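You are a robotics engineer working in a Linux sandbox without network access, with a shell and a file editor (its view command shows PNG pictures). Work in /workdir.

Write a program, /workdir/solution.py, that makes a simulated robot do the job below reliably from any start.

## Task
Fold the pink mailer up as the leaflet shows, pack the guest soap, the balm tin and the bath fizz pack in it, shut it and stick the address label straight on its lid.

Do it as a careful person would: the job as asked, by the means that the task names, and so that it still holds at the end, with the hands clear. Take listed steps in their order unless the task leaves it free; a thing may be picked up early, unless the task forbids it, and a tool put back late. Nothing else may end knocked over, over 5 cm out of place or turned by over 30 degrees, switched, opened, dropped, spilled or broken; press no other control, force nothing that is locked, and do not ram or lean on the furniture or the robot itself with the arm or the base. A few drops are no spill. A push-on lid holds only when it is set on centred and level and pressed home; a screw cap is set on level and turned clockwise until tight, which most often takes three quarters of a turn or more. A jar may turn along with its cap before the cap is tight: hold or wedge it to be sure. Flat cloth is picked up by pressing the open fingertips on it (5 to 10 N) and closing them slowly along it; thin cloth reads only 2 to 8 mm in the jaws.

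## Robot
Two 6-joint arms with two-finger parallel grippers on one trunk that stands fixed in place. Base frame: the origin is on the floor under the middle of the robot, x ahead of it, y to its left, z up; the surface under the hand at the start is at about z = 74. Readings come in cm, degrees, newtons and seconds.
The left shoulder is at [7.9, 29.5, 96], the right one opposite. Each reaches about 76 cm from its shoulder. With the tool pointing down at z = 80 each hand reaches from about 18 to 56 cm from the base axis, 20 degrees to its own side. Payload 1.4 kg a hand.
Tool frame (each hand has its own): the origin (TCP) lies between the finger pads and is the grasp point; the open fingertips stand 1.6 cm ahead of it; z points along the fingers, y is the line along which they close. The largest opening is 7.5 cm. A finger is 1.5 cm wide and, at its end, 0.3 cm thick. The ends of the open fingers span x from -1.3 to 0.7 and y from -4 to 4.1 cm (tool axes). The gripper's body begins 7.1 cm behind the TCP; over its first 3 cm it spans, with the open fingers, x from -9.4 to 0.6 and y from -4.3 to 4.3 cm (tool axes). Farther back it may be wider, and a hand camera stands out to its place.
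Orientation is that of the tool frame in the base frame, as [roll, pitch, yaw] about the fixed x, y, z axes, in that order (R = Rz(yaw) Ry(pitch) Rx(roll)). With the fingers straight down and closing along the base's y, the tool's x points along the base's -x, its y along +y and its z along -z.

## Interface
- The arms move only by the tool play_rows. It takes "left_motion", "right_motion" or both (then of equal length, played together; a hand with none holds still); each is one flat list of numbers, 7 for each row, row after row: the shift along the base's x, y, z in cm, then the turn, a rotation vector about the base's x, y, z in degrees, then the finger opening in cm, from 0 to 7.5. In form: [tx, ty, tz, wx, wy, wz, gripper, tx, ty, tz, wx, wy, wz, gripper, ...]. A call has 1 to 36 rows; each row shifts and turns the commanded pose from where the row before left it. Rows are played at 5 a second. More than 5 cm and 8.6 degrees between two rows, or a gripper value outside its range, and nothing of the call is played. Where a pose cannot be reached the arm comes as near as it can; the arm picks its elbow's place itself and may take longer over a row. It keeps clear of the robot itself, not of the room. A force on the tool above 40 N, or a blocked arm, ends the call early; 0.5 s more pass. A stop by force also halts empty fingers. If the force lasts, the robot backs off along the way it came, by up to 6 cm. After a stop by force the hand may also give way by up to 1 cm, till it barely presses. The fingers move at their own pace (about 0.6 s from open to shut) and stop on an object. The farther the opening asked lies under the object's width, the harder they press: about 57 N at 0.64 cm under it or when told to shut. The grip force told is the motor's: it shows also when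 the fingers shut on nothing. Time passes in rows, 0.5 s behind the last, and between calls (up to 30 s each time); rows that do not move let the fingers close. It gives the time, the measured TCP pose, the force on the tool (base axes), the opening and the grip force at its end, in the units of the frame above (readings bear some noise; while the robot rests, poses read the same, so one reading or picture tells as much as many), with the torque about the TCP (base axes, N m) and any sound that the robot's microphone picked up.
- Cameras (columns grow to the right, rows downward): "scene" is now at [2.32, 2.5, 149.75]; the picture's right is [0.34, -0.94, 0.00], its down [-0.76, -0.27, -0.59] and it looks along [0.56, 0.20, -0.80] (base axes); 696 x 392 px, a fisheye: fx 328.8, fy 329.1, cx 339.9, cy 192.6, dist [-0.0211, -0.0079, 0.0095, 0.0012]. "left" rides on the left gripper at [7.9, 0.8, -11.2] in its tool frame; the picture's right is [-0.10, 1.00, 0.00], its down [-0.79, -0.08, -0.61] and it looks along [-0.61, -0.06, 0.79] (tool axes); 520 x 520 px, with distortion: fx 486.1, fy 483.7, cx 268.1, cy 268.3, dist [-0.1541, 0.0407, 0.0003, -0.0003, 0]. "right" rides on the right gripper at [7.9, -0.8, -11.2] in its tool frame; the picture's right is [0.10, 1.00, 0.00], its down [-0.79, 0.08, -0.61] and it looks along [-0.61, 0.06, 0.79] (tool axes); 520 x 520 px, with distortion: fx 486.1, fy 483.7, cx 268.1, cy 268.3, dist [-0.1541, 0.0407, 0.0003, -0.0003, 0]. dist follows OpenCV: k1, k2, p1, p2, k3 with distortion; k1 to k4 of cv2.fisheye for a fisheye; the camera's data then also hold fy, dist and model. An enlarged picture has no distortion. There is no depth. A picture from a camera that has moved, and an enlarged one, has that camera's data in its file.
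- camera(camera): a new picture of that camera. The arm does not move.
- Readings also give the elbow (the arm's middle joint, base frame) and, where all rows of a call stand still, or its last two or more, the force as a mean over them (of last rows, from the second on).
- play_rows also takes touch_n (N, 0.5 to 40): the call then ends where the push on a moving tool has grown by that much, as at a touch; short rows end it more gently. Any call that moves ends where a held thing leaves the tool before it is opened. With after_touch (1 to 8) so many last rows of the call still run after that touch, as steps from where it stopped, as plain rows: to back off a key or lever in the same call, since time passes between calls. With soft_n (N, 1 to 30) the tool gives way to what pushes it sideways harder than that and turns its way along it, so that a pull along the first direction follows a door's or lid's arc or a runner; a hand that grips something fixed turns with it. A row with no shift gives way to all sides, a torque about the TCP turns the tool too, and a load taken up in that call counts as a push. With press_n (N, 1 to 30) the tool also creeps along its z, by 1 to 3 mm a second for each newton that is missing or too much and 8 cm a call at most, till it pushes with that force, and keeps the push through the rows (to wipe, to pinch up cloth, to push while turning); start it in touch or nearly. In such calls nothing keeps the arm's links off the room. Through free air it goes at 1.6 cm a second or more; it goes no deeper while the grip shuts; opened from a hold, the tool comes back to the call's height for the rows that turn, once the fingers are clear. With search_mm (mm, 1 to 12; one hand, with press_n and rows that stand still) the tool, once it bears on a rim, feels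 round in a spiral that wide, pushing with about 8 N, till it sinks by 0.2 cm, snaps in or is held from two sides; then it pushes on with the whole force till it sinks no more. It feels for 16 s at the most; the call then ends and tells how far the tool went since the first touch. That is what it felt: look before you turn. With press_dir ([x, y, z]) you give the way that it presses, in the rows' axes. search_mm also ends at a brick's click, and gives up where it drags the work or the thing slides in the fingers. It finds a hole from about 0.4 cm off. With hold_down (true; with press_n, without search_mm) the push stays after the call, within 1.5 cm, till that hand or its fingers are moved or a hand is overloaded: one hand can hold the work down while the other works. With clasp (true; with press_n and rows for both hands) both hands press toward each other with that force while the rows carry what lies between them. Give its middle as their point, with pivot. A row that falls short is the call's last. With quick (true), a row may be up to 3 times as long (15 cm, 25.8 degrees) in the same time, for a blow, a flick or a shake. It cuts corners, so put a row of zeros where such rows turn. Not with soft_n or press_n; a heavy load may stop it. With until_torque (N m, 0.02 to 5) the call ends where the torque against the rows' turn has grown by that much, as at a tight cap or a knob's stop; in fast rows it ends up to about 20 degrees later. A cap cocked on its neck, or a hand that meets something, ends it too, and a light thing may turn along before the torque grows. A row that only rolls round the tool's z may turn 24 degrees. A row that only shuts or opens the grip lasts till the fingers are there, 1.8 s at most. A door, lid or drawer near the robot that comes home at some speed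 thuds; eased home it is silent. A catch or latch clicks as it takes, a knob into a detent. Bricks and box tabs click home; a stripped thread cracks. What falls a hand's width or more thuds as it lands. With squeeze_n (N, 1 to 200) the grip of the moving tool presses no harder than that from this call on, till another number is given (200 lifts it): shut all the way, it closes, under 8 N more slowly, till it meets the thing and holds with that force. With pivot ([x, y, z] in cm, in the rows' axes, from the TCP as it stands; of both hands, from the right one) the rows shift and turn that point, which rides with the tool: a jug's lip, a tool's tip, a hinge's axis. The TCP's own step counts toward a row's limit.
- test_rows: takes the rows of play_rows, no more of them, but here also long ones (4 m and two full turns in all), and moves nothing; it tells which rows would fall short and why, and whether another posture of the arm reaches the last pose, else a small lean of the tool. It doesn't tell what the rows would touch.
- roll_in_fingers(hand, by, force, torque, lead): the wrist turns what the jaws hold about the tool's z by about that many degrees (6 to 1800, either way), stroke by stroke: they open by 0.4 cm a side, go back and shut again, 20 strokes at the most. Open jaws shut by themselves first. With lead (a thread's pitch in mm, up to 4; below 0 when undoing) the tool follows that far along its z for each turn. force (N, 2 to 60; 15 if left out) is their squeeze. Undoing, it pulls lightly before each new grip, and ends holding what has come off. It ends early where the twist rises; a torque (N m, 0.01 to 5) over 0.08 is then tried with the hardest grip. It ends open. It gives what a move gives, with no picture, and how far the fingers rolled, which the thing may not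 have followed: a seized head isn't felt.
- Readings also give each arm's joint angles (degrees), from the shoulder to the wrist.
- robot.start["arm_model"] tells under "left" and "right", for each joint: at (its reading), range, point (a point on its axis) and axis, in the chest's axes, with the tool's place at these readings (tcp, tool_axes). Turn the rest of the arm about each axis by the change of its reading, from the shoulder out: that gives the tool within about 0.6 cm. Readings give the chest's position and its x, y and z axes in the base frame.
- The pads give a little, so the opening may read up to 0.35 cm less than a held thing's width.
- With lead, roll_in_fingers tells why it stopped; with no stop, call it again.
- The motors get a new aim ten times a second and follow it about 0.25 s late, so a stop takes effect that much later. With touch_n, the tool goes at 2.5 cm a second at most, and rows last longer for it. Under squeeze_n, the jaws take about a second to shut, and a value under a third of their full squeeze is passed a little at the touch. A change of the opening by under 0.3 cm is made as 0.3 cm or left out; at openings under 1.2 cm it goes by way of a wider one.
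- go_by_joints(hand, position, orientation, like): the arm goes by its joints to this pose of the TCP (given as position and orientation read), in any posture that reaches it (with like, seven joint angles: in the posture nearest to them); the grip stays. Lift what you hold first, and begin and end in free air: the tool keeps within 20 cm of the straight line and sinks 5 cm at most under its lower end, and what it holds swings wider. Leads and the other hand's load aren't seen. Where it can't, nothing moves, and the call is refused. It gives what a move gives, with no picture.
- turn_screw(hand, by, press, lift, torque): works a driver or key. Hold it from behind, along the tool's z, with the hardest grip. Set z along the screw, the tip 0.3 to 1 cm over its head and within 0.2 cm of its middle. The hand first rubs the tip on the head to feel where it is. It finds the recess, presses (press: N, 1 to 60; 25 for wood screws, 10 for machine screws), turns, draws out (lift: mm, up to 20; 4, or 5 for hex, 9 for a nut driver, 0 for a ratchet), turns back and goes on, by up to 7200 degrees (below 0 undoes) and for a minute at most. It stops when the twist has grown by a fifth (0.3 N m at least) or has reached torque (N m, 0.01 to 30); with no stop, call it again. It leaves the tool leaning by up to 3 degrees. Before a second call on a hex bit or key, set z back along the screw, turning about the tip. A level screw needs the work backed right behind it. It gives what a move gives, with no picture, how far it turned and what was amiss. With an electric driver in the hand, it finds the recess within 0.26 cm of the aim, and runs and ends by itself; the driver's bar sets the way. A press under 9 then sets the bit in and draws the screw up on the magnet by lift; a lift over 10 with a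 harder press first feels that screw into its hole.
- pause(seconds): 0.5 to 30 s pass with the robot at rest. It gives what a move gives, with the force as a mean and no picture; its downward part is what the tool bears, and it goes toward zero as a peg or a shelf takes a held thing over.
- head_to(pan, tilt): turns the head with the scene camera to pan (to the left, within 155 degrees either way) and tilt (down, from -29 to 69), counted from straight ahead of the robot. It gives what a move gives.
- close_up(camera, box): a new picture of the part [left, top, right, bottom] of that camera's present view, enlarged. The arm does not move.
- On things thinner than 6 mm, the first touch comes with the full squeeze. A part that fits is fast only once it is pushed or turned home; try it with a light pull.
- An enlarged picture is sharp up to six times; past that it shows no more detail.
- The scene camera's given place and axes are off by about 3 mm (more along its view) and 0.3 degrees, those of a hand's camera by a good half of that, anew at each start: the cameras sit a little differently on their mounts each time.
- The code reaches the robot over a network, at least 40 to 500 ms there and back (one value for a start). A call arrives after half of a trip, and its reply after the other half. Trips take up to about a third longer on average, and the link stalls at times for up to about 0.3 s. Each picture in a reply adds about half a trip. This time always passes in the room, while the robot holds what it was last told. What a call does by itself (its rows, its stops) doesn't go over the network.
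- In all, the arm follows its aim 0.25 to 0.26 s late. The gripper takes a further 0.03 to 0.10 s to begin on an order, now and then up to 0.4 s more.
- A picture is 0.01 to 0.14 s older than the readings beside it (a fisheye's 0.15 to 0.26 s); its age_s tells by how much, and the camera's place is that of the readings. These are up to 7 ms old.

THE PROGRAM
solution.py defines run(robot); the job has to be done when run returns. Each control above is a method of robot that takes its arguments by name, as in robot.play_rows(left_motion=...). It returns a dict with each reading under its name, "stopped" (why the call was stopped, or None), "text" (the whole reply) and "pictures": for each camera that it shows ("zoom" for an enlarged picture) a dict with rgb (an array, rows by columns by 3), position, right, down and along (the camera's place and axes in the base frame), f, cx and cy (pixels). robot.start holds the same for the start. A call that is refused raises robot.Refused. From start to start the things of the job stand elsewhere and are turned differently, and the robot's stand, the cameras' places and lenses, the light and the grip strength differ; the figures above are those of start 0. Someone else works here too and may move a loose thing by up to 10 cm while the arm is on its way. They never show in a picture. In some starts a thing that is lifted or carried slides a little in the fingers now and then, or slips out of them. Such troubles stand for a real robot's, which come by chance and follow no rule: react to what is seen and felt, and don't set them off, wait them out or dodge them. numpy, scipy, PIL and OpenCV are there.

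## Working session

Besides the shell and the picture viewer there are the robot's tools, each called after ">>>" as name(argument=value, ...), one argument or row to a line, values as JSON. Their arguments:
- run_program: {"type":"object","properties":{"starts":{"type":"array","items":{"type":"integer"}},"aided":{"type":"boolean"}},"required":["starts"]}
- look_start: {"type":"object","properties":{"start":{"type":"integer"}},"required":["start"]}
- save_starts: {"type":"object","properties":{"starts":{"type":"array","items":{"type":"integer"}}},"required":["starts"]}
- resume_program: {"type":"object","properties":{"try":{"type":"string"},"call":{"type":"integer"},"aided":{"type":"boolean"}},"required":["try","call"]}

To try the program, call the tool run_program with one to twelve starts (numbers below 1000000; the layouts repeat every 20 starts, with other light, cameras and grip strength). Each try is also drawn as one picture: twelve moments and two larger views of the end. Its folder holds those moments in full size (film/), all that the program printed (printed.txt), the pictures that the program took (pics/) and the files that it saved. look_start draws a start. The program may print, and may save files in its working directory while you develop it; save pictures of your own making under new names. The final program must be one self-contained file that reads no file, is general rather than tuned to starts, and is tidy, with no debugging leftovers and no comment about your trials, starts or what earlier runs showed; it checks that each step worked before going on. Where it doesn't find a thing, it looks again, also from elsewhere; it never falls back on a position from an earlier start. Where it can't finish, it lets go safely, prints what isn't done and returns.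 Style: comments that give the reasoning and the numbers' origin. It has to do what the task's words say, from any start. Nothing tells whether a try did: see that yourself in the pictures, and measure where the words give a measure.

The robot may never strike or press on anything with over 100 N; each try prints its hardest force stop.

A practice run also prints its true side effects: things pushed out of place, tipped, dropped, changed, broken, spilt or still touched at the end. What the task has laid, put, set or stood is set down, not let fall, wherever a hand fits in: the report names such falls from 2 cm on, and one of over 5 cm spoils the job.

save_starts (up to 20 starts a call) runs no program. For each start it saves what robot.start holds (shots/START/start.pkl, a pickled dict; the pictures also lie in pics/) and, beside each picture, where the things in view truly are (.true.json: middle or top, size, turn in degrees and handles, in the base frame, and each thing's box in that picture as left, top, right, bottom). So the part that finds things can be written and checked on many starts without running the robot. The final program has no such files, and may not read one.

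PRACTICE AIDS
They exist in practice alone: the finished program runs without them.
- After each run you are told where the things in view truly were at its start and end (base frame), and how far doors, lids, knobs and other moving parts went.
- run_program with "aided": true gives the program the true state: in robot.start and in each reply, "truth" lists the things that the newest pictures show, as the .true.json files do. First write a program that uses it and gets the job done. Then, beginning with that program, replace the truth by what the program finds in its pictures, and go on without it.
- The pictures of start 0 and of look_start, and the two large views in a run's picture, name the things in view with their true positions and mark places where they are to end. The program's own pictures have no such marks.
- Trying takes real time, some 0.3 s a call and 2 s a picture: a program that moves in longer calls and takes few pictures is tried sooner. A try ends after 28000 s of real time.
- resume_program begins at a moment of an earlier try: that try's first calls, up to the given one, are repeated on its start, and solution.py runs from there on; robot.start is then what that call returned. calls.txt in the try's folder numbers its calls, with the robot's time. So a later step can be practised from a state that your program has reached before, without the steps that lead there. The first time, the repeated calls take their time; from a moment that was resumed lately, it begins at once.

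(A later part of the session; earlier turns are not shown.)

>>> run_program(
  starts=[50,51,52,53,54,55,56,57,58,59],
)

```text
start 50: the program ran to its end; ended at 670 s after 271 calls; force stops 0; side effects: none; picture: runs/132_start50/film.png
truly, at the start (base frame, cm): pink mailer middle [33.3, 0.8, 74.1], turned -117.0 degrees; guest soap middle [58.3, 33.1, 75.9], turned 93.0 degrees; pink mailer inside top [33.6, 0.6, 74.3], turned -117.0 degrees; balm tin middle [50.5, 32.8, 75.8], turned 93.0 degrees; bath fizz pack middle [42.7, 32.4, 76.0], turned 93.0 degrees; address label middle [38.2, -34.5, 81.5], turned -54.0 degrees; pink mailer right outer wall middle [28.1, -9.5, 74.1], turned to -0.0 degrees (shut 90.0, open 0.0); pink mailer right front ear middle [21.0, -5.3, 74.1], turned to -0.0 degrees (shut 90.0, open 0.0); pink mailer right wall top middle [26.7, -12.2, 74.1], turned to 0.0 degrees (shut 90.0, open 0.0); pink mailer right inner wall middle [25.4, -14.8, 74.1], turned to 0.0 degrees (shut 90.0, open 0.0); pink mailer front wall middle [25.9, 4.5, 74.1], turned to 0.0 degrees (shut 90.0, open 0.0); pink mailer right back ear middle [35.6, -12.7, 74.1], turned to 0.0 degrees (shut 90.0, open 0.0); pink mailer back wall middle [40.7, -3.0, 74.1], turned to -0.0 degrees (shut 90.0, open 0.0); pink mailer right lid wing middle [43.7, -15.3, 74.1], turned to 0.0 degrees (shut 90.0, open 0.0); pink mailer left outer wall middle [38.5, 11.0, 74.1], turned to -0.0 degrees (shut 90.0, open 0.0); pink mailer left front ear middle [30.9, 14.2, 74.1], turned to -0.0 degrees (shut 90.0, open 0.0)
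truly, at the end (base frame, cm): pink mailer middle [38.1, -0.8, 74.1], turned -89.0 degrees; guest soap middle [58.3, 33.1, 75.9], turned 93.0 degrees; pink mailer inside top [38.5, -0.8, 74.3], turned -89.0 degrees; balm tin middle [50.5, 32.8, 75.8], turned 93.0 degrees; bath fizz pack middle [42.7, 32.4, 76.0], turned 93.0 degrees; address label middle [38.2, -34.5, 81.5], turned -54.0 degrees; label feeder middle [41.2, -32.2, 77.7], turned -54.0 degrees; gift board middle [50.5, 32.8, 74.4], turned 93.0 degrees; pink mailer right inner wall middle [38.4, -18.2, 74.2], turned to 0.2 degrees (shut 90.0, open 0.0); pink mailer left inner wall middle [37.8, 16.6, 74.2], turned to -0.0 degrees (shut 90.0, open 0.0); pink mailer right wall top middle [38.4, -15.3, 74.2], turned to 0.3 degrees (shut 90.0, open 0.0); pink mailer left wall top middle [37.8, 13.7, 74.2], turned to -0.0 degrees (shut 90.0, open 0.0); pink mailer right front ear middle [34.7, -9.4, 77.0], turned to 88.4 degrees (shut 90.0, open 0.0); pink mailer right outer wall middle [38.3, -12.3, 74.2], turned to 0.1 degrees (shut 90.0, open 0.0); pink mailer left outer wall middle [37.9, 10.7, 74.2], turned to 0.0 degrees (shut 90.0, open 0.0); pink mailer left front ear middle [34.4, 7.8, 77.0], turned to 86.8 degrees (shut 90.0, open 0.0)
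truly, parts that move: pink mailer right outer wall turns from 90 (shut) to 0 (open) degrees: -0 at the start, -0 to 1 on the way, 0.1 at the end; pink mailer right front ear turns from 90 (shut) to 0 (open) degrees: -0 at the start, -6.4 to 171.9 on the way, 88.4 at the end; pink mailer right wall top turns from 90 (shut) to 0 (open) degrees: 0 at the start, 0 to 0.3 on the way, 0.3 at the end; pink mailer right inner wall turns from 90 (shut) to 0 (open) degrees: 0 at the start, 0 to 0.2 on the way, 0.2 at the end; pink mailer front wall turns from 90 (shut) to 0 (open) degrees: 0 at the start, 0 to 137.7 on the way, 81.7 at the end; pink mailer right back ear turns from 90 (shut) to 0 (open) degrees: 0 at the start, 0 to 172 on the way, 90.2 at the end; pink mailer back wall turns from 90 (shut) to 0 (open) degrees: -0 at the start, -0 to 82.7 on the way, 33.2 at the end; pink mailer right lid wing turns from 90 (shut) to 0 (open) degrees: 0 at the start, 0 to 0 on the way, 0 at the end
Mishap while trying to roll the first side: could not stand the front wall up.
Mishap while trying to roll the first side: could not stand the front wall up.
Mishap while trying to roll the first side: could not stand the front wall up.
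Stopped: could not roll the first side. Not done: folding the mailer up, packing the gifts, shutting the mailer, sticking the label on straight.

start 51: the program ran to its end; ended at 773 s after 373 calls; force stops 0; side effects: none; picture: runs/132_start51/film.png
truly, at the start (base frame, cm): pink mailer middle [33.3, 1.5, 74.1], turned -95.0 degrees; guest soap middle [45.3, 34.4, 75.9], turned -127.0 degrees; pink mailer inside top [33.7, 1.5, 74.3], turned -95.0 degrees; balm tin middle [51.6, 29.7, 75.8], turned -127.0 degrees; bath fizz pack middle [57.8, 25.0, 76.0], turned -127.0 degrees; pink mailer right front ear middle [24.2, -8.7, 74.1], turned to -0.0 degrees (shut 90.0, open 0.0); pink mailer right outer wall middle [32.3, -9.9, 74.1], turned to -0.0 degrees (shut 90.0, open 0.0); pink mailer right wall top middle [32.1, -12.9, 74.1], turned to 0.0 degrees (shut 90.0, open 0.0); pink mailer front wall middle [25.1, 2.3, 74.1], turned to -0.0 degrees (shut 90.0, open 0.0); pink mailer right inner wall middle [31.8, -15.8, 74.1], turned to 0.0 degrees (shut 90.0, open 0.0); pink mailer right back ear middle [40.5, -10.1, 74.1], turned to 0.0 degrees (shut 90.0, open 0.0); pink mailer back wall middle [41.6, 0.8, 74.1], turned to -0.0 degrees (shut 90.0, open 0.0); pink mailer left front ear middle [26.2, 13.2, 74.1], turned to -0.0 degrees (shut 90.0, open 0.0); pink mailer left outer wall middle [34.3, 13.0, 74.1], turned to -0.0 degrees (shut 90.0, open 0.0); pink mailer right lid wing middle [49.0, -9.5, 74.1], turned to 0.0 degrees (shut 90.0, open 0.0); pink mailer left wall top middle [34.6, 16.0, 74.1], turned to 0.0 degrees (shut 90.0, open 0.0)
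truly, at the end (base frame, cm): pink mailer middle [48.9, 2.8, 74.1], turned -90.0 degrees; address label middle [48.6, 0.5, 79.4], turned -90.0 degrees; label feeder middle [54.4, -42.2, 77.7], turned -78.0 degrees; gift board middle [51.6, 29.7, 74.4], turned -127.0 degrees
truly, parts that move: pink mailer right front ear turns from 90 (shut) to 0 (open) degrees: -0 at the start, -31.6 to 170.7 on the way, 89.5 at the end; pink mailer right outer wall turns from 90 (shut) to 0 (open) degrees: -0 at the start, -0.9 to 90.5 on the way, 89.5 at the end; pink mailer right wall top turns from 90 (shut) to 0 (open) degrees: 0 at the start, -0.3 to 98.4 on the way, 81.6 at the end; pink mailer front wall turns from 90 (shut) to 0 (open) degrees: -0 at the start, -0 to 147.7 on the way, 89.2 at the end; pink mailer right inner wall turns from 90 (shut) to 0 (open) degrees: 0 at the start, -0.2 to 105 on the way, 97.6 at the end; pink mailer right back ear turns from 90 (shut) to 0 (open) degrees: 0 at the start, 0 to 170.1 on the way, 89.5 at the end; pink mailer back wall turns from 90 (shut) to 0 (open) degrees: -0 at the start, -0 to 91.4 on the way, 91.3 at the end; pink mailer left front ear turns from 90 (shut) to 0 (open) degrees: -0 at the start, -31.6 to 171.7 on the way, 89.5 at the end
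The mailer is folded, packed, shut and labelled.

start 52: the program ran to its end; ended at 851 s after 406 calls; force stops 0; side effects: none; picture: runs/132_start52/film.png
truly, at the start (base frame, cm): pink mailer middle [28.5, 4.5, 74.1], turned -94.0 degrees; guest soap middle [41.2, 49.1, 75.9], turned 137.0 degrees; pink mailer inside top [28.9, 4.5, 74.3], turned -94.0 degrees; balm tin middle [35.9, 43.3, 75.8], turned 137.0 degrees; bath fizz pack middle [30.7, 37.6, 76.0], turned 137.0 degrees; address label middle [32.2, -29.0, 81.5], turned -70.0 degrees; label feeder middle [35.8, -27.7, 77.7], turned -70.0 degrees; pink mailer left inner wall middle [29.7, 21.9, 74.1], turned to 0.0 degrees (shut 90.0, open 0.0); pink mailer left wall top middle [29.5, 19.0, 74.1], turned to 0.0 degrees (shut 90.0, open 0.0); pink mailer left outer wall middle [29.3, 16.0, 74.1], turned to -0.0 degrees (shut 90.0, open 0.0); pink mailer left front ear middle [21.1, 16.0, 74.1], turned to -0.0 degrees (shut 90.0, open 0.0); pink mailer left back ear middle [37.4, 14.9, 74.1], turned to 0.0 degrees (shut 90.0, open 0.0); gift board middle [35.9, 43.3, 74.4], turned 137.0 degrees; pink mailer right inner wall middle [27.4, -12.9, 74.1], turned to 0.0 degrees (shut 90.0, open 0.0); pink mailer right wall top middle [27.6, -10.0, 74.1], turned to 0.0 degrees (shut 90.0, open 0.0); pink mailer left lid wing middle [45.7, 13.0, 74.1], turned to 0.0 degrees (shut 90.0, open 0.0)
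truly, at the end (base frame, cm): pink mailer middle [49.2, 3.0, 74.1], turned -91.0 degrees; address label middle [49.7, 0.8, 79.4], turned -92.0 degrees; gift board middle [35.9, 43.3, 74.4], turned 137.0 degrees; label feeder middle [35.8, -27.7, 77.7], turned -69.0 degrees; mailer leaflet middle [66.9, 38.1, 87.3], turned -91.0 degrees; pink mailer left front ear middle [46.1, 11.6, 76.7], turned to 89.5 degrees (shut 90.0, open 0.0)
truly, parts that move: pink mailer left inner wall turns from 90 (shut) to 0 (open) degrees: 0 at the start, -0.1 to 99.8 on the way, 94.4 at the end; pink mailer left wall top turns from 90 (shut) to 0 (open) degrees: 0 at the start, -0.1 to 99.2 on the way, 84.8 at the end; pink mailer left outer wall turns from 90 (shut) to 0 (open) degrees: -0 at the start, -0.1 to 90.5 on the way, 89.5 at the end; pink mailer left front ear turns from 90 (shut) to 0 (open) degrees: -0 at the start, -23.4 to 170.7 on the way, 89.5 at the end; pink mailer left back ear turns from 90 (shut) to 0 (open) degrees: 0 at the start, 0 to 171.1 on the way, 89.5 at the end; pink mailer right inner wall turns from 90 (shut) to 0 (open) degrees: 0 at the start, -0.2 to 104.2 on the way, 96.4 at the end; pink mailer right wall top turns from 90 (shut) to 0 (open) degrees: 0 at the start, -0.3 to 99.2 on the way, 82.7 at the end; pink mailer left lid wing turns from 90 (shut) to 0 (open) degrees: 0 at the start, 0 to 146.8 on the way, 88.8 at the end
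The mailer is folded, packed, shut and labelled.

start 53: the program ran to its end; ended at 972 s after 407 calls; force stops 0; side effects: none; picture: runs/132_start53/film.png
truly, at the start (base frame, cm): pink mailer middle [45.2, -1.7, 74.1], turned -135.0 degrees; guest soap middle [36.7, 27.9, 75.9], turned -78.0 degrees; pink mailer inside top [45.5, -2.0, 74.3], turned -135.0 degrees; balm tin middle [44.3, 29.5, 75.8], turned -78.0 degrees; bath fizz pack middle [51.9, 31.2, 76.0], turned -78.0 degrees; address label middle [44.4, -39.2, 81.5], turned -105.0 degrees; gift board middle [44.3, 29.5, 74.4], turned -78.0 degrees; pink mailer left front ear middle [47.2, 11.8, 74.1], turned to -0.0 degrees (shut 90.0, open 0.0); pink mailer front wall middle [39.3, 4.1, 74.1], turned to 0.0 degrees (shut 90.0, open 0.0); label feeder middle [48.1, -40.2, 77.7], turned -105.0 degrees; pink mailer left outer wall middle [53.3, 6.5, 74.1], turned to -0.0 degrees (shut 90.0, open 0.0); pink mailer right front ear middle [31.7, -3.7, 74.1], turned to -0.0 degrees (shut 90.0, open 0.0); pink mailer left wall top middle [55.4, 8.6, 74.1], turned to 0.0 degrees (shut 90.0, open 0.0); pink mailer left inner wall middle [57.5, 10.6, 74.1], turned to 0.0 degrees (shut 90.0, open 0.0); pink mailer right outer wall middle [37.1, -9.8, 74.1], turned to -0.0 degrees (shut 90.0, open 0.0); pink mailer left back ear middle [58.7, 0.3, 74.1], turned to 0.0 degrees (shut 90.0, open 0.0)
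truly, at the end (base frame, cm): pink mailer middle [48.6, 3.4, 74.1], turned -90.0 degrees; address label middle [48.5, 1.1, 79.4], turned -89.0 degrees; label feeder middle [48.1, -40.2, 77.7], turned -105.0 degrees; gift board middle [44.3, 29.5, 74.4], turned -78.0 degrees
truly, parts that move: pink mailer left front ear turns from 90 (shut) to 0 (open) degrees: -0 at the start, -27.4 to 167.6 on the way, 89.5 at the end; pink mailer front wall turns from 90 (shut) to 0 (open) degrees: 0 at the start, 0 to 146.1 on the way, 89.3 at the end; pink mailer left outer wall turns from 90 (shut) to 0 (open) degrees: -0 at the start, -0.3 to 90.5 on the way, 89.5 at the end; pink mailer right front ear turns from 90 (shut) to 0 (open) degrees: -0 at the start, -24 to 166.1 on the way, 89.5 at the end; pink mailer left wall top turns from 90 (shut) to 0 (open) degrees: 0 at the start, -0.1 to 98.8 on the way, 81.7 at the end; pink mailer left inner wall turns from 90 (shut) to 0 (open) degrees: 0 at the start, 0 to 99.9 on the way, 97.4 at the end; pink mailer right outer wall turns from 90 (shut) to 0 (open) degrees: -0 at the start, -1.5 to 90.5 on the way, 89.5 at the end; pink mailer left back ear turns from 90 (shut) to 0 (open) degrees: 0 at the start, 0 to 168.9 on the way, 89.5 at the end
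The mailer is folded, packed, shut and labelled.

start 54: the program ran to its end; ended at 915 s after 403 calls; force stops 0; side effects: none; picture: runs/132_start54/film.png
truly, at the start (base frame, cm): pink mailer middle [32.1, -3.3, 74.1], turned -94.0 degrees; guest soap middle [59.0, 26.4, 75.9], turned 124.0 degrees; pink mailer inside top [32.5, -3.3, 74.3], turned -94.0 degrees; balm tin middle [52.5, 22.0, 75.8], turned 124.0 degrees; bath fizz pack middle [46.0, 17.6, 76.0], turned 124.0 degrees; address label middle [44.8, -42.7, 81.5], turned -93.0 degrees; pink mailer right outer wall middle [31.2, -14.8, 74.1], turned to -0.0 degrees (shut 90.0, open 0.0); pink mailer right wall top middle [31.0, -17.8, 74.1], turned to 0.0 degrees (shut 90.0, open 0.0); pink mailer right inner wall middle [30.7, -20.7, 74.1], turned to 0.0 degrees (shut 90.0, open 0.0); pink mailer right front ear middle [23.1, -13.6, 74.1], turned to -0.0 degrees (shut 90.0, open 0.0); pink mailer right back ear middle [39.4, -14.9, 74.1], turned to 0.0 degrees (shut 90.0, open 0.0); pink mailer front wall middle [23.9, -2.7, 74.1], turned to 0.0 degrees (shut 90.0, open 0.0); pink mailer back wall middle [40.4, -4.0, 74.1], turned to -0.0 degrees (shut 90.0, open 0.0); pink mailer right lid wing middle [47.9, -14.2, 74.1], turned to 0.0 degrees (shut 90.0, open 0.0); pink mailer lid middle [48.5, -4.6, 74.1], turned to -0.0 degrees (shut 90.0, open 0.0); pink mailer left outer wall middle [33.0, 8.2, 74.1], turned to -0.0 degrees (shut 90.0, open 0.0)
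truly, at the end (base frame, cm): pink mailer middle [47.3, -0.7, 74.1], turned -80.0 degrees; address label middle [47.3, -2.5, 79.4], turned -80.0 degrees; label feeder middle [48.6, -42.8, 77.7], turned -93.0 degrees; gift board middle [52.5, 22.0, 74.4], turned 124.0 degrees
truly, parts that move: pink mailer right outer wall turns from 90 (shut) to 0 (open) degrees: -0 at the start, -1.1 to 90.5 on the way, 89.5 at the end; pink mailer right wall top turns from 90 (shut) to 0 (open) degrees: 0 at the start, -0.5 to 99.4 on the way, 81.1 at the end; pink mailer right inner wall turns from 90 (shut) to 0 (open) degrees: 0 at the start, -0.4 to 105 on the way, 98 at the end; pink mailer right front ear turns from 90 (shut) to 0 (open) degrees: -0 at the start, -33.2 to 172 on the way, 89.5 at the end; pink mailer right back ear turns from 90 (shut) to 0 (open) degrees: 0 at the start, 0 to 168.8 on the way, 89.5 at the end; pink mailer front wall turns from 90 (shut) to 0 (open) degrees: 0 at the start, 0 to 148 on the way, 89.3 at the end; pink mailer back wall turns from 90 (shut) to 0 (open) degrees: -0 at the start, -0 to 91.2 on the way, 91.2 at the end; pink mailer right lid wing turns from 90 (shut) to 0 (open) degrees: 0 at the start, 0 to 146 on the way, 88.8 at the end
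The mailer is folded, packed, shut and labelled.

start 55: the program ran to its end; ended at 920 s after 415 calls; force stops 0; side effects: none; picture: runs/132_start55/film.png
truly, at the start (base frame, cm): pink mailer middle [36.5, 9.5, 74.1], turned -104.0 degrees; guest soap middle [56.3, 47.4, 75.9], turned 117.0 degrees; pink mailer inside top [36.9, 9.4, 74.3], turned -104.0 degrees; balm tin middle [49.3, 43.9, 75.8], turned 117.0 degrees; bath fizz pack middle [42.3, 40.4, 76.0], turned 117.0 degrees; address label middle [48.4, -28.3, 81.5], turned -63.0 degrees; label feeder middle [51.8, -26.6, 77.7], turned -63.0 degrees; pink mailer right inner wall middle [32.2, -7.3, 74.1], turned to 0.0 degrees (shut 90.0, open 0.0); pink mailer right wall top middle [32.9, -4.5, 74.1], turned to 0.0 degrees (shut 90.0, open 0.0); pink mailer right outer wall middle [33.7, -1.6, 74.1], turned to -0.0 degrees (shut 90.0, open 0.0); pink mailer right back ear middle [41.7, -3.1, 74.1], turned to 0.0 degrees (shut 90.0, open 0.0); gift board middle [49.3, 43.9, 74.4], turned 117.0 degrees; pink mailer left front ear middle [31.2, 22.2, 74.1], turned to -0.0 degrees (shut 90.0, open 0.0); pink mailer right front ear middle [25.9, 0.9, 74.1], turned to -0.0 degrees (shut 90.0, open 0.0); pink mailer right lid wing middle [50.2, -3.9, 74.1], turned to 0.0 degrees (shut 90.0, open 0.0); pink mailer left inner wall middle [40.8, 26.4, 74.1], turned to 0.0 degrees (shut 90.0, open 0.0)
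truly, at the end (base frame, cm): pink mailer middle [48.9, 3.5, 74.1], turned -89.0 degrees; address label middle [49.0, 1.6, 79.4], turned -90.0 degrees; gift board middle [49.3, 43.9, 74.4], turned 117.0 degrees; label feeder middle [51.8, -26.6, 77.7], turned -63.0 degrees
truly, parts that move: pink mailer right inner wall turns from 90 (shut) to 0 (open) degrees: 0 at the start, -0.1 to 101.8 on the way, 95.3 at the end; pink mailer right wall top turns from 90 (shut) to 0 (open) degrees: 0 at the start, -0.2 to 99.2 on the way, 83.9 at the end; pink mailer right outer wall turns from 90 (shut) to 0 (open) degrees: -0 at the start, -1 to 90.5 on the way, 89.5 at the end; pink mailer right back ear turns from 90 (shut) to 0 (open) degrees: 0 at the start, 0 to 172 on the way, 89.5 at the end; pink mailer left front ear turns from 90 (shut) to 0 (open) degrees: -0 at the start, -24.9 to 169.6 on the way, 89.5 at the end; pink mailer right front ear turns from 90 (shut) to 0 (open) degrees: -0 at the start, -28.3 to 167.6 on the way, 89.5 at the end; pink mailer right lid wing turns from 90 (shut) to 0 (open) degrees: 0 at the start, 0 to 145.6 on the way, 88.8 at the end; pink mailer left inner wall turns from 90 (shut) to 0 (open) degrees: 0 at the start, -0.1 to 102.4 on the way, 97.1 at the end
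Mishap while trying to shut the lid: the tuck is not held bent.
The mailer is folded, packed, shut and labelled.

start 56: the program ran to its end; ended at 870 s after 409 calls; force stops 0; side effects: none; picture: runs/132_start56/film.png
truly, at the start (base frame, cm): pink mailer middle [28.2, -8.1, 74.1], turned -84.0 degrees; guest soap middle [35.2, 32.8, 75.9], turned -104.0 degrees; pink mailer inside top [28.6, -8.0, 74.3], turned -84.0 degrees; balm tin middle [42.7, 30.9, 75.8], turned -104.0 degrees; bath fizz pack middle [50.3, 28.9, 76.0], turned -104.0 degrees; address label middle [28.2, -41.9, 81.5], turned -64.0 degrees; gift board middle [42.7, 30.9, 74.4], turned -104.0 degrees; pink mailer left inner wall middle [26.3, 9.2, 74.1], turned to 0.0 degrees (shut 90.0, open 0.0); pink mailer left wall top middle [26.6, 6.3, 74.1], turned to 0.0 degrees (shut 90.0, open 0.0); pink mailer front wall middle [20.0, -9.0, 74.1], turned to 0.0 degrees (shut 90.0, open 0.0); pink mailer left back ear middle [35.1, 3.7, 74.1], turned to 0.0 degrees (shut 90.0, open 0.0); pink mailer left outer wall middle [26.9, 3.3, 74.1], turned to -0.0 degrees (shut 90.0, open 0.0); pink mailer right outer wall middle [29.5, -19.5, 74.1], turned to -0.0 degrees (shut 90.0, open 0.0); pink mailer right front ear middle [21.3, -19.9, 74.1], turned to -0.0 degrees (shut 90.0, open 0.0); pink mailer back wall middle [36.5, -7.2, 74.1], turned to -0.0 degrees (shut 90.0, open 0.0); pink mailer left lid wing middle [43.6, 3.3, 74.1], turned to 0.0 degrees (shut 90.0, open 0.0)
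truly, at the end (base frame, cm): pink mailer middle [53.5, -6.8, 74.1], turned -87.0 degrees; guest soap middle [57.2, -10.6, 75.4], turned -87.0 degrees; pink mailer inside top [53.9, -6.8, 74.3], turned -87.0 degrees; balm tin middle [52.8, -11.0, 75.3], turned -107.0 degrees; bath fizz pack middle [54.9, -4.7, 75.5], turned -172.0 degrees; address label middle [28.2, -41.9, 81.5], turned -64.0 degrees; label feeder middle [31.6, -40.2, 77.7], turned -64.0 degrees; gift board middle [42.8, 30.9, 74.4], turned -104.0 degrees
truly, parts that move: pink mailer left inner wall turns from 90 (shut) to 0 (open) degrees: 0 at the start, -0.2 to 99 on the way, 96.1 at the end; pink mailer left wall top turns from 90 (shut) to 0 (open) degrees: 0 at the start, -0.3 to 99.3 on the way, 83.1 at the end; pink mailer front wall turns from 90 (shut) to 0 (open) degrees: 0 at the start, 0 to 153.5 on the way, 89.5 at the end; pink mailer left back ear turns from 90 (shut) to 0 (open) degrees: 0 at the start, 0 to 172 on the way, 89.5 at the end; pink mailer left outer wall turns from 90 (shut) to 0 (open) degrees: -0 at the start, -1 to 90.5 on the way, 89.5 at the end; pink mailer right outer wall turns from 90 (shut) to 0 (open) degrees: -0 at the start, -0.5 to 90.5 on the way, 89.5 at the end; pink mailer right front ear turns from 90 (shut) to 0 (open) degrees: -0 at the start, -54.4 to 169.1 on the way, 89.5 at the end; pink mailer back wall turns from 90 (shut) to 0 (open) degrees: -0 at the start, -0 to 89.9 on the way, 89.5 at the end
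Mishap while trying to shut the lid: the left hand cannot reach [55.3  6.1 95.7].
Mishap while trying to shut the lid: the left hand cannot reach [56.2  3.  95.9].
Mishap while trying to shut the lid: the left hand cannot reach [57.7  0.2 96. ].
Mishap while trying to shut the lid: the left hand cannot reach [59.2 -1.5 95.9].
Mishap while trying to shut the lid: the left hand cannot reach [59.6 -3.7 95.9].
Mishap while trying to shut the lid: the left hand cannot reach [59.4 -4.2 95.9].
Stopped: could not shut the lid. Not done: shutting the mailer, sticking the label on straight.

start 57: the program ran to its end; ended at 1145 s after 499 calls; force stops 0; side effects: none; picture: runs/132_start57/film.png
truly, at the start (base frame, cm): pink mailer middle [35.4, -3.0, 74.1], turned -102.0 degrees; guest soap middle [37.2, 29.3, 75.9], turned -81.0 degrees; pink mailer inside top [35.8, -3.1, 74.3], turned -102.0 degrees; balm tin middle [44.9, 30.6, 75.8], turned -81.0 degrees; bath fizz pack middle [52.6, 31.8, 76.0], turned -81.0 degrees; pink mailer front wall middle [27.4, -1.3, 74.1], turned to 0.0 degrees (shut 90.0, open 0.0); pink mailer right front ear middle [25.2, -12.1, 74.1], turned to -0.0 degrees (shut 90.0, open 0.0); pink mailer right outer wall middle [33.1, -14.3, 74.1], turned to -0.0 degrees (shut 90.0, open 0.0); pink mailer right wall top middle [32.5, -17.2, 74.1], turned to 0.0 degrees (shut 90.0, open 0.0); pink mailer left front ear middle [29.7, 9.4, 74.1], turned to -0.0 degrees (shut 90.0, open 0.0); pink mailer right inner wall middle [31.9, -20.1, 74.1], turned to 0.0 degrees (shut 90.0, open 0.0); pink mailer back wall middle [43.6, -4.7, 74.1], turned to -0.0 degrees (shut 90.0, open 0.0); pink mailer right back ear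 middle [41.2, -15.4, 74.1], turned to 0.0 degrees (shut 90.0, open 0.0); pink mailer left outer wall middle [37.8, 8.2, 74.1], turned to -0.0 degrees (shut 90.0, open 0.0); pink mailer left wall top middle [38.4, 11.1, 74.1], turned to 0.0 degrees (shut 90.0, open 0.0); pink mailer left back ear middle [45.7, 6.0, 74.1], turned to 0.0 degrees (shut 90.0, open 0.0)
truly, at the end (base frame, cm): pink mailer middle [48.7, 3.3, 74.1], turned -88.0 degrees; address label middle [48.8, 1.3, 79.4], turned -88.0 degrees; label feeder middle [44.5, -46.1, 77.7], turned -120.0 degrees; gift board middle [44.9, 30.6, 74.4], turned -81.0 degrees; pink mailer left front ear middle [45.2, 11.7, 76.7], turned to 89.5 degrees (shut 90.0, open 0.0)
truly, parts that move: pink mailer front wall turns from 90 (shut) to 0 (open) degrees: 0 at the start, 0 to 145.7 on the way, 89.3 at the end; pink mailer right front ear turns from 90 (shut) to 0 (open) degrees: -0 at the start, -26.3 to 160 on the way, 89.5 at the end; pink mailer right outer wall turns from 90 (shut) to 0 (open) degrees: -0 at the start, -1.3 to 90.5 on the way, 89.7 at the end; pink mailer right wall top turns from 90 (shut) to 0 (open) degrees: 0 at the start, -0.4 to 79.7 on the way, 75.4 at the end; pink mailer left front ear turns from 90 (shut) to 0 (open) degrees: -0 at the start, -24 to 172 on the way, 89.5 at the end; pink mailer right inner wall turns from 90 (shut) to 0 (open) degrees: 0 at the start, -0.3 to 111.7 on the way, 103.6 at the end; pink mailer back wall turns from 90 (shut) to 0 (open) degrees: -0 at the start, -0 to 91.3 on the way, 91.2 at the end; pink mailer right back ear turns from 90 (shut) to 0 (open) degrees: 0 at the start, 0 to 167.8 on the way, 89.5 at the end
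Mishap while trying to roll the right wall: the tabs did not click.
Mishap while trying to roll the right wall: the tabs did not click.
Mishap while trying to roll the right wall: the tabs did not click.
Mishap while trying to roll the first side: could not roll the right wall.
The mailer is folded, packed, shut and labelled.

start 58: the program ran to its end; ended at 824 s after 388 calls; force stops 0; side effects: none; picture: runs/132_start58/film.png
truly, at the start (base frame, cm): pink mailer middle [32.5, -9.6, 74.1], turned -64.0 degrees; guest soap middle [35.2, 19.8, 75.9], turned -41.0 degrees; pink mailer inside top [32.8, -9.5, 74.3], turned -64.0 degrees; balm tin middle [40.3, 25.7, 75.8], turned -41.0 degrees; bath fizz pack middle [45.4, 31.6, 76.0], turned -41.0 degrees; address label middle [42.5, -37.9, 81.5], turned -119.0 degrees; pink mailer front wall middle [25.1, -13.3, 74.1], turned to 0.0 degrees (shut 90.0, open 0.0); gift board middle [40.3, 25.7, 74.4], turned -41.0 degrees; pink mailer back wall middle [39.9, -5.9, 74.1], turned to -0.0 degrees (shut 90.0, open 0.0); pink mailer right outer wall middle [37.6, -19.9, 74.1], turned to -0.0 degrees (shut 90.0, open 0.0); pink mailer right front ear middle [30.0, -23.1, 74.1], turned to -0.0 degrees (shut 90.0, open 0.0); pink mailer left outer wall middle [27.4, 0.7, 74.1], turned to -0.0 degrees (shut 90.0, open 0.0); pink mailer left lid wing middle [43.0, 6.3, 74.1], turned to 0.0 degrees (shut 90.0, open 0.0); pink mailer left back ear middle [34.9, 3.8, 74.1], turned to 0.0 degrees (shut 90.0, open 0.0); pink mailer right wall top middle [38.9, -22.6, 74.1], turned to 0.0 degrees (shut 90.0, open 0.0); pink mailer left front ear middle [20.3, -3.5, 74.1], turned to -0.0 degrees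 (shut 90.0, open 0.0)
truly, at the end (base frame, cm): pink mailer middle [49.2, 3.2, 74.1], turned -89.0 degrees; address label middle [49.5, 1.0, 79.4], turned -90.0 degrees; label feeder middle [45.8, -39.8, 77.7], turned -119.0 degrees; gift board middle [40.3, 25.7, 74.4], turned -41.0 degrees
truly, parts that move: pink mailer front wall turns from 90 (shut) to 0 (open) degrees: 0 at the start, 0 to 145.4 on the way, 89.2 at the end; pink mailer back wall turns from 90 (shut) to 0 (open) degrees: -0 at the start, -0 to 91.3 on the way, 91.3 at the end; pink mailer right outer wall turns from 90 (shut) to 0 (open) degrees: -0 at the start, -0.7 to 90.5 on the way, 89.5 at the end; pink mailer right front ear turns from 90 (shut) to 0 (open) degrees: -0 at the start, -25.5 to 163.2 on the way, 89.5 at the end; pink mailer left outer wall turns from 90 (shut) to 0 (open) degrees: -0 at the start, -0.7 to 90.5 on the way, 89.5 at the end; pink mailer left lid wing turns from 90 (shut) to 0 (open) degrees: 0 at the start, 0 to 146.1 on the way, 88.8 at the end; pink mailer left back ear turns from 90 (shut) to 0 (open) degrees: 0 at the start, 0 to 166.8 on the way, 89.5 at the end; pink mailer right wall top turns from 90 (shut) to 0 (open) degrees: 0 at the start, 0 to 99.3 on the way, 81.5 at the end
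The mailer is folded, packed, shut and labelled.

start 59: the program ran to its end; ended at 801 s after 391 calls; force stops 0; side effects: none; picture: runs/132_start59/film.png
truly, at the start (base frame, cm): pink mailer middle [41.0, -3.0, 74.1], turned -110.0 degrees; guest soap middle [62.7, 36.0, 75.9], turned 119.0 degrees; pink mailer inside top [41.4, -3.2, 74.3], turned -110.0 degrees; balm tin middle [55.9, 32.2, 75.8], turned 119.0 degrees; bath fizz pack middle [49.1, 28.5, 76.0], turned 119.0 degrees; address label middle [44.6, -40.4, 81.5], turned -69.0 degrees; pink mailer right front ear middle [29.6, -10.6, 74.1], turned to -0.0 degrees (shut 90.0, open 0.0); pink mailer right outer wall middle [37.1, -13.9, 74.1], turned to -0.0 degrees (shut 90.0, open 0.0); pink mailer front wall middle [33.2, -0.2, 74.1], turned to 0.0 degrees (shut 90.0, open 0.0); pink mailer right wall top middle [36.1, -16.7, 74.1], turned to 0.0 degrees (shut 90.0, open 0.0); pink mailer right inner wall middle [35.1, -19.4, 74.1], turned to 0.0 degrees (shut 90.0, open 0.0); pink mailer right back ear middle [44.9, -16.1, 74.1], turned to 0.0 degrees (shut 90.0, open 0.0); pink mailer back wall middle [48.8, -5.9, 74.1], turned to -0.0 degrees (shut 90.0, open 0.0); pink mailer left front ear middle [37.0, 10.0, 74.1], turned to -0.0 degrees (shut 90.0, open 0.0); pink mailer left outer wall middle [44.9, 7.8, 74.1], turned to -0.0 degrees (shut 90.0, open 0.0); pink mailer left wall top middle [45.9, 10.6, 74.1], turned to 0.0 degrees (shut 90.0, open 0.0)
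truly, at the end (base frame, cm): pink mailer middle [48.5, 3.4, 74.1], turned -90.0 degrees; address label middle [48.1, 1.4, 79.4], turned -90.0 degrees; label feeder middle [48.2, -39.0, 77.7], turned -69.0 degrees; gift board middle [55.9, 32.2, 74.4], turned 119.0 degrees; pink mailer left front ear middle [45.3, 11.9, 76.7], turned to 89.5 degrees (shut 90.0, open 0.0)
truly, parts that move: pink mailer right front ear turns from 90 (shut) to 0 (open) degrees: -0 at the start, -36 to 169.2 on the way, 89.5 at the end; pink mailer right outer wall turns from 90 (shut) to 0 (open) degrees: -0 at the start, -1.9 to 90.5 on the way, 89.5 at the end; pink mailer front wall turns from 90 (shut) to 0 (open) degrees: 0 at the start, 0 to 148.6 on the way, 89.3 at the end; pink mailer right wall top turns from 90 (shut) to 0 (open) degrees: 0 at the start, -0.2 to 99.4 on the way, 81.6 at the end; pink mailer right inner wall turns from 90 (shut) to 0 (open) degrees: 0 at the start, 0 to 102.7 on the way, 97.6 at the end; pink mailer right back ear turns from 90 (shut) to 0 (open) degrees: 0 at the start, 0 to 171.5 on the way, 89.5 at the end; pink mailer back wall turns from 90 (shut) to 0 (open) degrees: -0 at the start, -0 to 91.2 on the way, 91.2 at the end; pink mailer left front ear turns from 90 (shut) to 0 (open) degrees: -0 at the start, -36 to 167.3 on the way, 89.5 at the end
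The mailer is folded, packed, shut and labelled.
```

```bash
cd /workdir; ls runs/132_start56/pics | wc -l; cut -c1-170 runs/132_start56/calls.txt | sed -n '1,3p;290,345p'
```

```text
206
1 3.2 s play_rows
2 4.5 s head_to
3 5.6 s pause
290 579.0 s play_rows
291 580.6 s play_rows
292 582.0 s play_rows
293 582.1 s close_up
294 588.1 s play_rows
295 593.6 s play_rows
296 594.4 s play_rows
297 595.4 s play_rows
298 598.2 s play_rows
299 602.0 s play_rows
300 602.1 s close_up
301 604.4 s play_rows
302 605.9 s play_rows
303 607.4 s play_rows
304 608.8 s play_rows
305 609.6 s play_rows
306 615.0 s play_rows
307 617.0 s play_rows
308 617.1 s close_up
309 620.3 s play_rows
310 625.8 s play_rows
311 625.9 s close_up
312 630.2 s play_rows
313 630.3 s close_up
314 632.1 s play_rows
315 633.7 s play_rows
316 635.1 s play_rows
317 635.2 s close_up
318 645.7 s play_rows
319 645.8 s close_up
320 651.2 s play_rows
321 656.7 s play_rows
322 657.5 s play_rows
323 658.5 s play_rows
324 661.3 s play_rows
325 664.9 s play_rows
326 665.0 s close_up
327 667.2 s play_rows
328 668.8 s play_rows
329 670.3 s play_rows
330 671.1 s play_rows
331 672.4 s play_rows
332 677.9 s play_rows
333 679.9 s play_rows
334 680.0 s close_up
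335 683.2 s play_rows
336 688.8 s play_rows
337 688.9 s close_up
338 695.6 s play_rows
339 695.7 s close_up
340 702.4 s play_rows
341 703.2 s play_rows
342 704.2 s play_rows
343 705.0 s play_rows
344 706.0 s play_rows
345 706.1 s close_up
```

View /workdir/runs/132_start56/film.png

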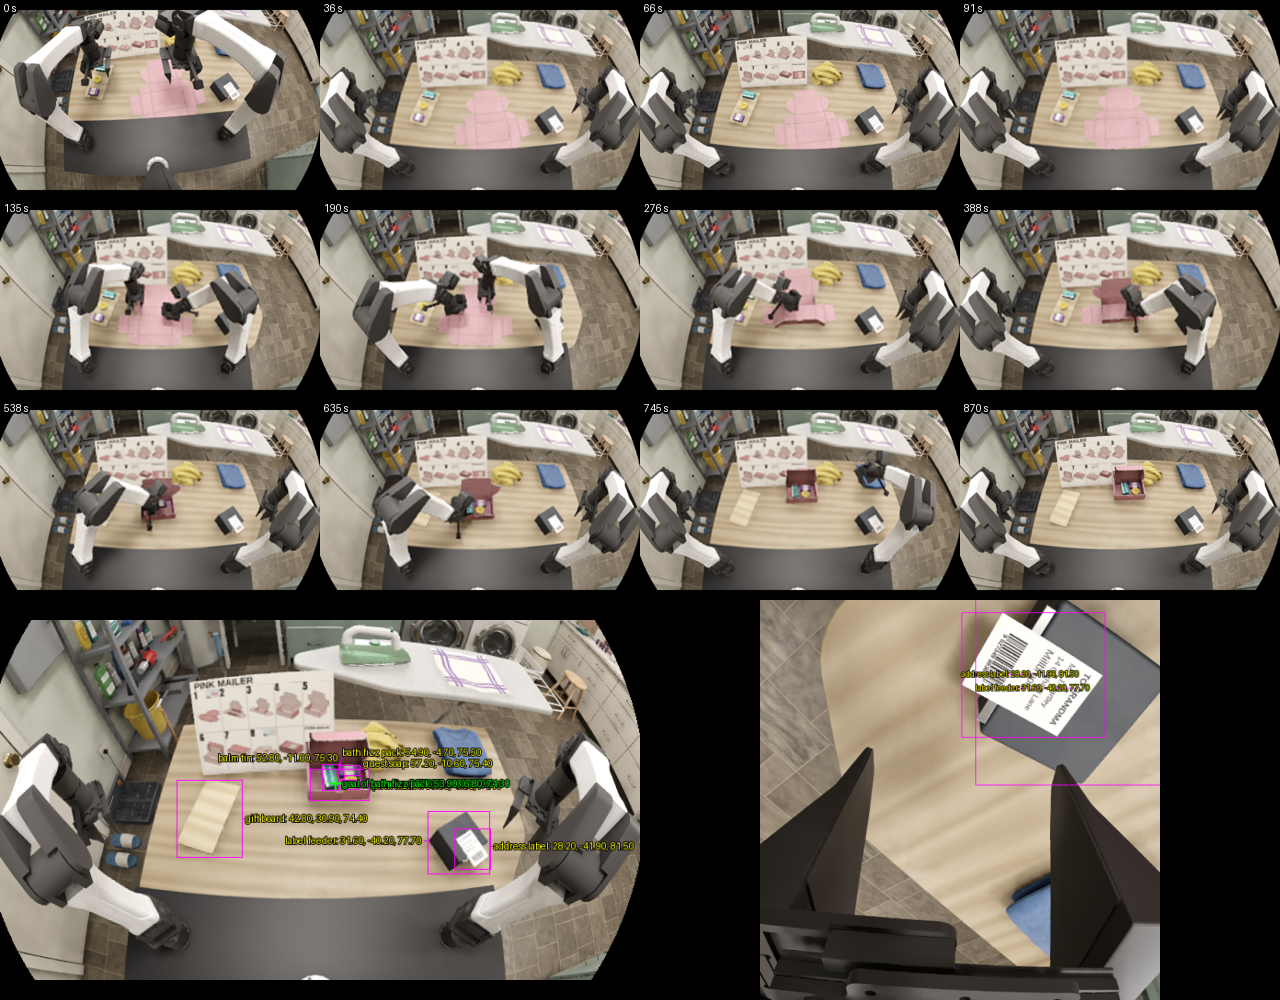

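```bash
cd /workdir && cat dry.py; cat D; DBG=1 python3 dry.py ALL 16 | tail -14 | cut -c1-220
```

```text
"""dry.py "stages" [x y yaw ...] : reach and clearances without the simulator"""
import sys,glob
src=''.join(open(f).read() for f in sorted(glob.glob('/workdir/dev/[a-z]_*.py'))+['/workdir/dev/exp.py'])
exec(src)
print=_print
class R0: start=pickle.load(open('/workdir/shots/5/start.pkl','rb'))
class Dry(Dev):
    dry=True
    def call(self,name,**kw):
        self.ncall+=1; self.clicks+=1
        if name=='play_rows': self.t+=.7+len(kw.get('left_motion',kw.get('right_motion')))/35
        for a in self.arm.values(): a.q_read=a.q; a.width=6.7 if a.grip==0 and a.push[2]<-10 else a.grip
        return {'stopped':None,'text':''}
    def snap(self,*a,**k): pass
    def expect(self,*a): pass
    def is_shut(self): return self.angles["lid"]>83
    def look(self,*a,**k): return 0
    def find(self,name): return self.note(name,self.places[name])
    def seen_at(self,hand,name,expected): return expected
    def grasp(self,hand,what,a,b,**k): self.go(hand,a)
    def survey(self):
        for name in BODIES:
            t=self.truth[name]; self.note(name,level(*t['centre'][:2],81.5 if name==LABEL else 74.8,t['yaw']+90*('soap' in name or name==LABEL)))
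        a,b=(self.places[n][:3,3] for n in ('guest soap','bath fizz pack'))
        self.things['board']=apply(level(*(a+b)[:2]/2,74,np.degrees(np.arctan2(*(a-b)[1::-1]))),BOARD)
        if self.start==2: self.things|={f'clutter {k}':np.array([(x+back,y+left,74+up) for back,up in ((0,0),(0,2),(3,7),(16,27),(20,0)) for left in (0,4)]) for k,(x,y) in enumerate(((68.5,-4),(68,-8),(69,-12),(71,-16)))}
        if os.path.exists(f:=f'/workdir/shots/{self.start%20}/survey.pkl'): d=pickle.load(open(f,'rb')); self.things,self.places=d['things'],d['places']
    def labelled(self): self.nl=getattr(self,"nl",0)+1; return self.nl>1
    def zoom(self,*a): pass
    def find_clutter(self):
        self.nf=getattr(self,'nf',0)+1; self.allc=getattr(self,"allc",dict(self.things))
        self.things={k:b for k,b in self.things.items() if k[0]!="c"}|{k:b+X*(-3.5 if self.nf==1 else 3)*(-20<b[0,1]<4) for k,b in self.allc.items() if k[0]=="c"}
    def overview(self,*a): pass
    def show(self,*a,**k): pass
def truth_of(s):
    out={}
    for f in glob.glob(f'/workdir/shots/{s}/pics/*.true.json'):
        d=json.load(open(f)); out|={t['name']:t for t in (d if isinstance(d,list) else d.get('things',d))}
    out.setdefault('address label',{'centre':[38,-46,81.5],'yaw':-80}); return out
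ALL="survey back_ears front walls pack_all wings lid label"
def dry(stages,start,quiet=False):
    j=Dry(R0); j.park(*HANDS); j.truth=truth_of(start); j.box=j.true_box(); j.start=start; stages=stages.replace('ALL',ALL)
    if CK: j.load('/workdir/runs/'+CK)
    j.worst.clear(); out=[]
    for st in stages.split():
        name,*args=st.split(':'); j.stage=st
        try: globals()[name](j,*args) if name.startswith('x_') else getattr(j,name)(*args)
        except Failed as e: out.append(f'{st} FAILED {e}'); break
        out.append(f'{st} t={j.t:.0f} '+' '.join(f'{k}={v[0]}{v[1]}@{v[2]}' for k,v in j.worst.items() if v[0]<{'joint':10,'cmd hands':2,'hands':2.5,'table':2,'card':1,'stuff':2}.get(k,4.5))); j.worst.clear()
    print(start,'\n   '.join(out[-1:] if quiet else out))
CK=None
if __name__=='__main__':
    if sys.argv[-1].endswith('.pkl'): CK=sys.argv.pop()
    for k in sys.argv[2:] or [11]: dry(sys.argv[1],int(k),len(sys.argv)>3)
#!/bin/bash
# D "stages" starts... : planner choices
cd /workdir; export OMP_NUM_THREADS=1; st="$1"; shift
echo "$@" | tr ' ' '\n' | xargs -P2 -I{} sh -c "python3 dry.py '$st' {} 2>&1 | grep -E 'best|route|FAILED|Error|could not' | tr -d \"\\n'\" | sed -E 's/np.int64//g; s/([0-9]\\.[0-9])[0-9]+/\\1/g; s/ +/ /g; s/^/{}:/; s/$/\n/'"
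   nominal back_ears 0.5 {'clutter:hold': 0.5, 'clutter:flick': 0.5, 'clutter:fold_back_ear': 0.5, 'clutter:sweep': 0.5, 'clutter:park': 0.5, 'clutter:stroke': 0.5}
   best wings 1.9 [(48.0, 3.0, 0), None] {'reach:fold_tuck': 0.0}
16 survey t=3 
   back_ears t=132 cmd trunk=1.6[9]@3 trunk=2.8[9]@6 stuff=1.2[9, 3]@5
   front t=280 hands=2.0[5, 4]@112 cmd trunk=2.4[6]@70 trunk=2.8[4]@70 card=-1.8[2, 14]@100
   walls t=392 hands=0.4[4, 6]@118 cmd hands=1.7[11, 11]@140 cmd trunk=1.9[9]@141 card=-3.5[3, 13]@142
   pack_all t=471 cmd trunk=1.1[9]@174 trunk=1.4[9]@171 card=-0.9[4, 3]@186 stuff=0.6[0, 1]@192
   wings t=576 cmd trunk=0.7[9]@201 card=-1.4[2, 16]@235
   lid t=628 card=-0.5[2, 3]@245 joint=6.8[3]@246
   label t=693 cmd hands=0.3[3, 0]@261 card=0.2[3, 3]@261 stuff=0.9[0, 0]@255 joint=4.8[5]@261
```

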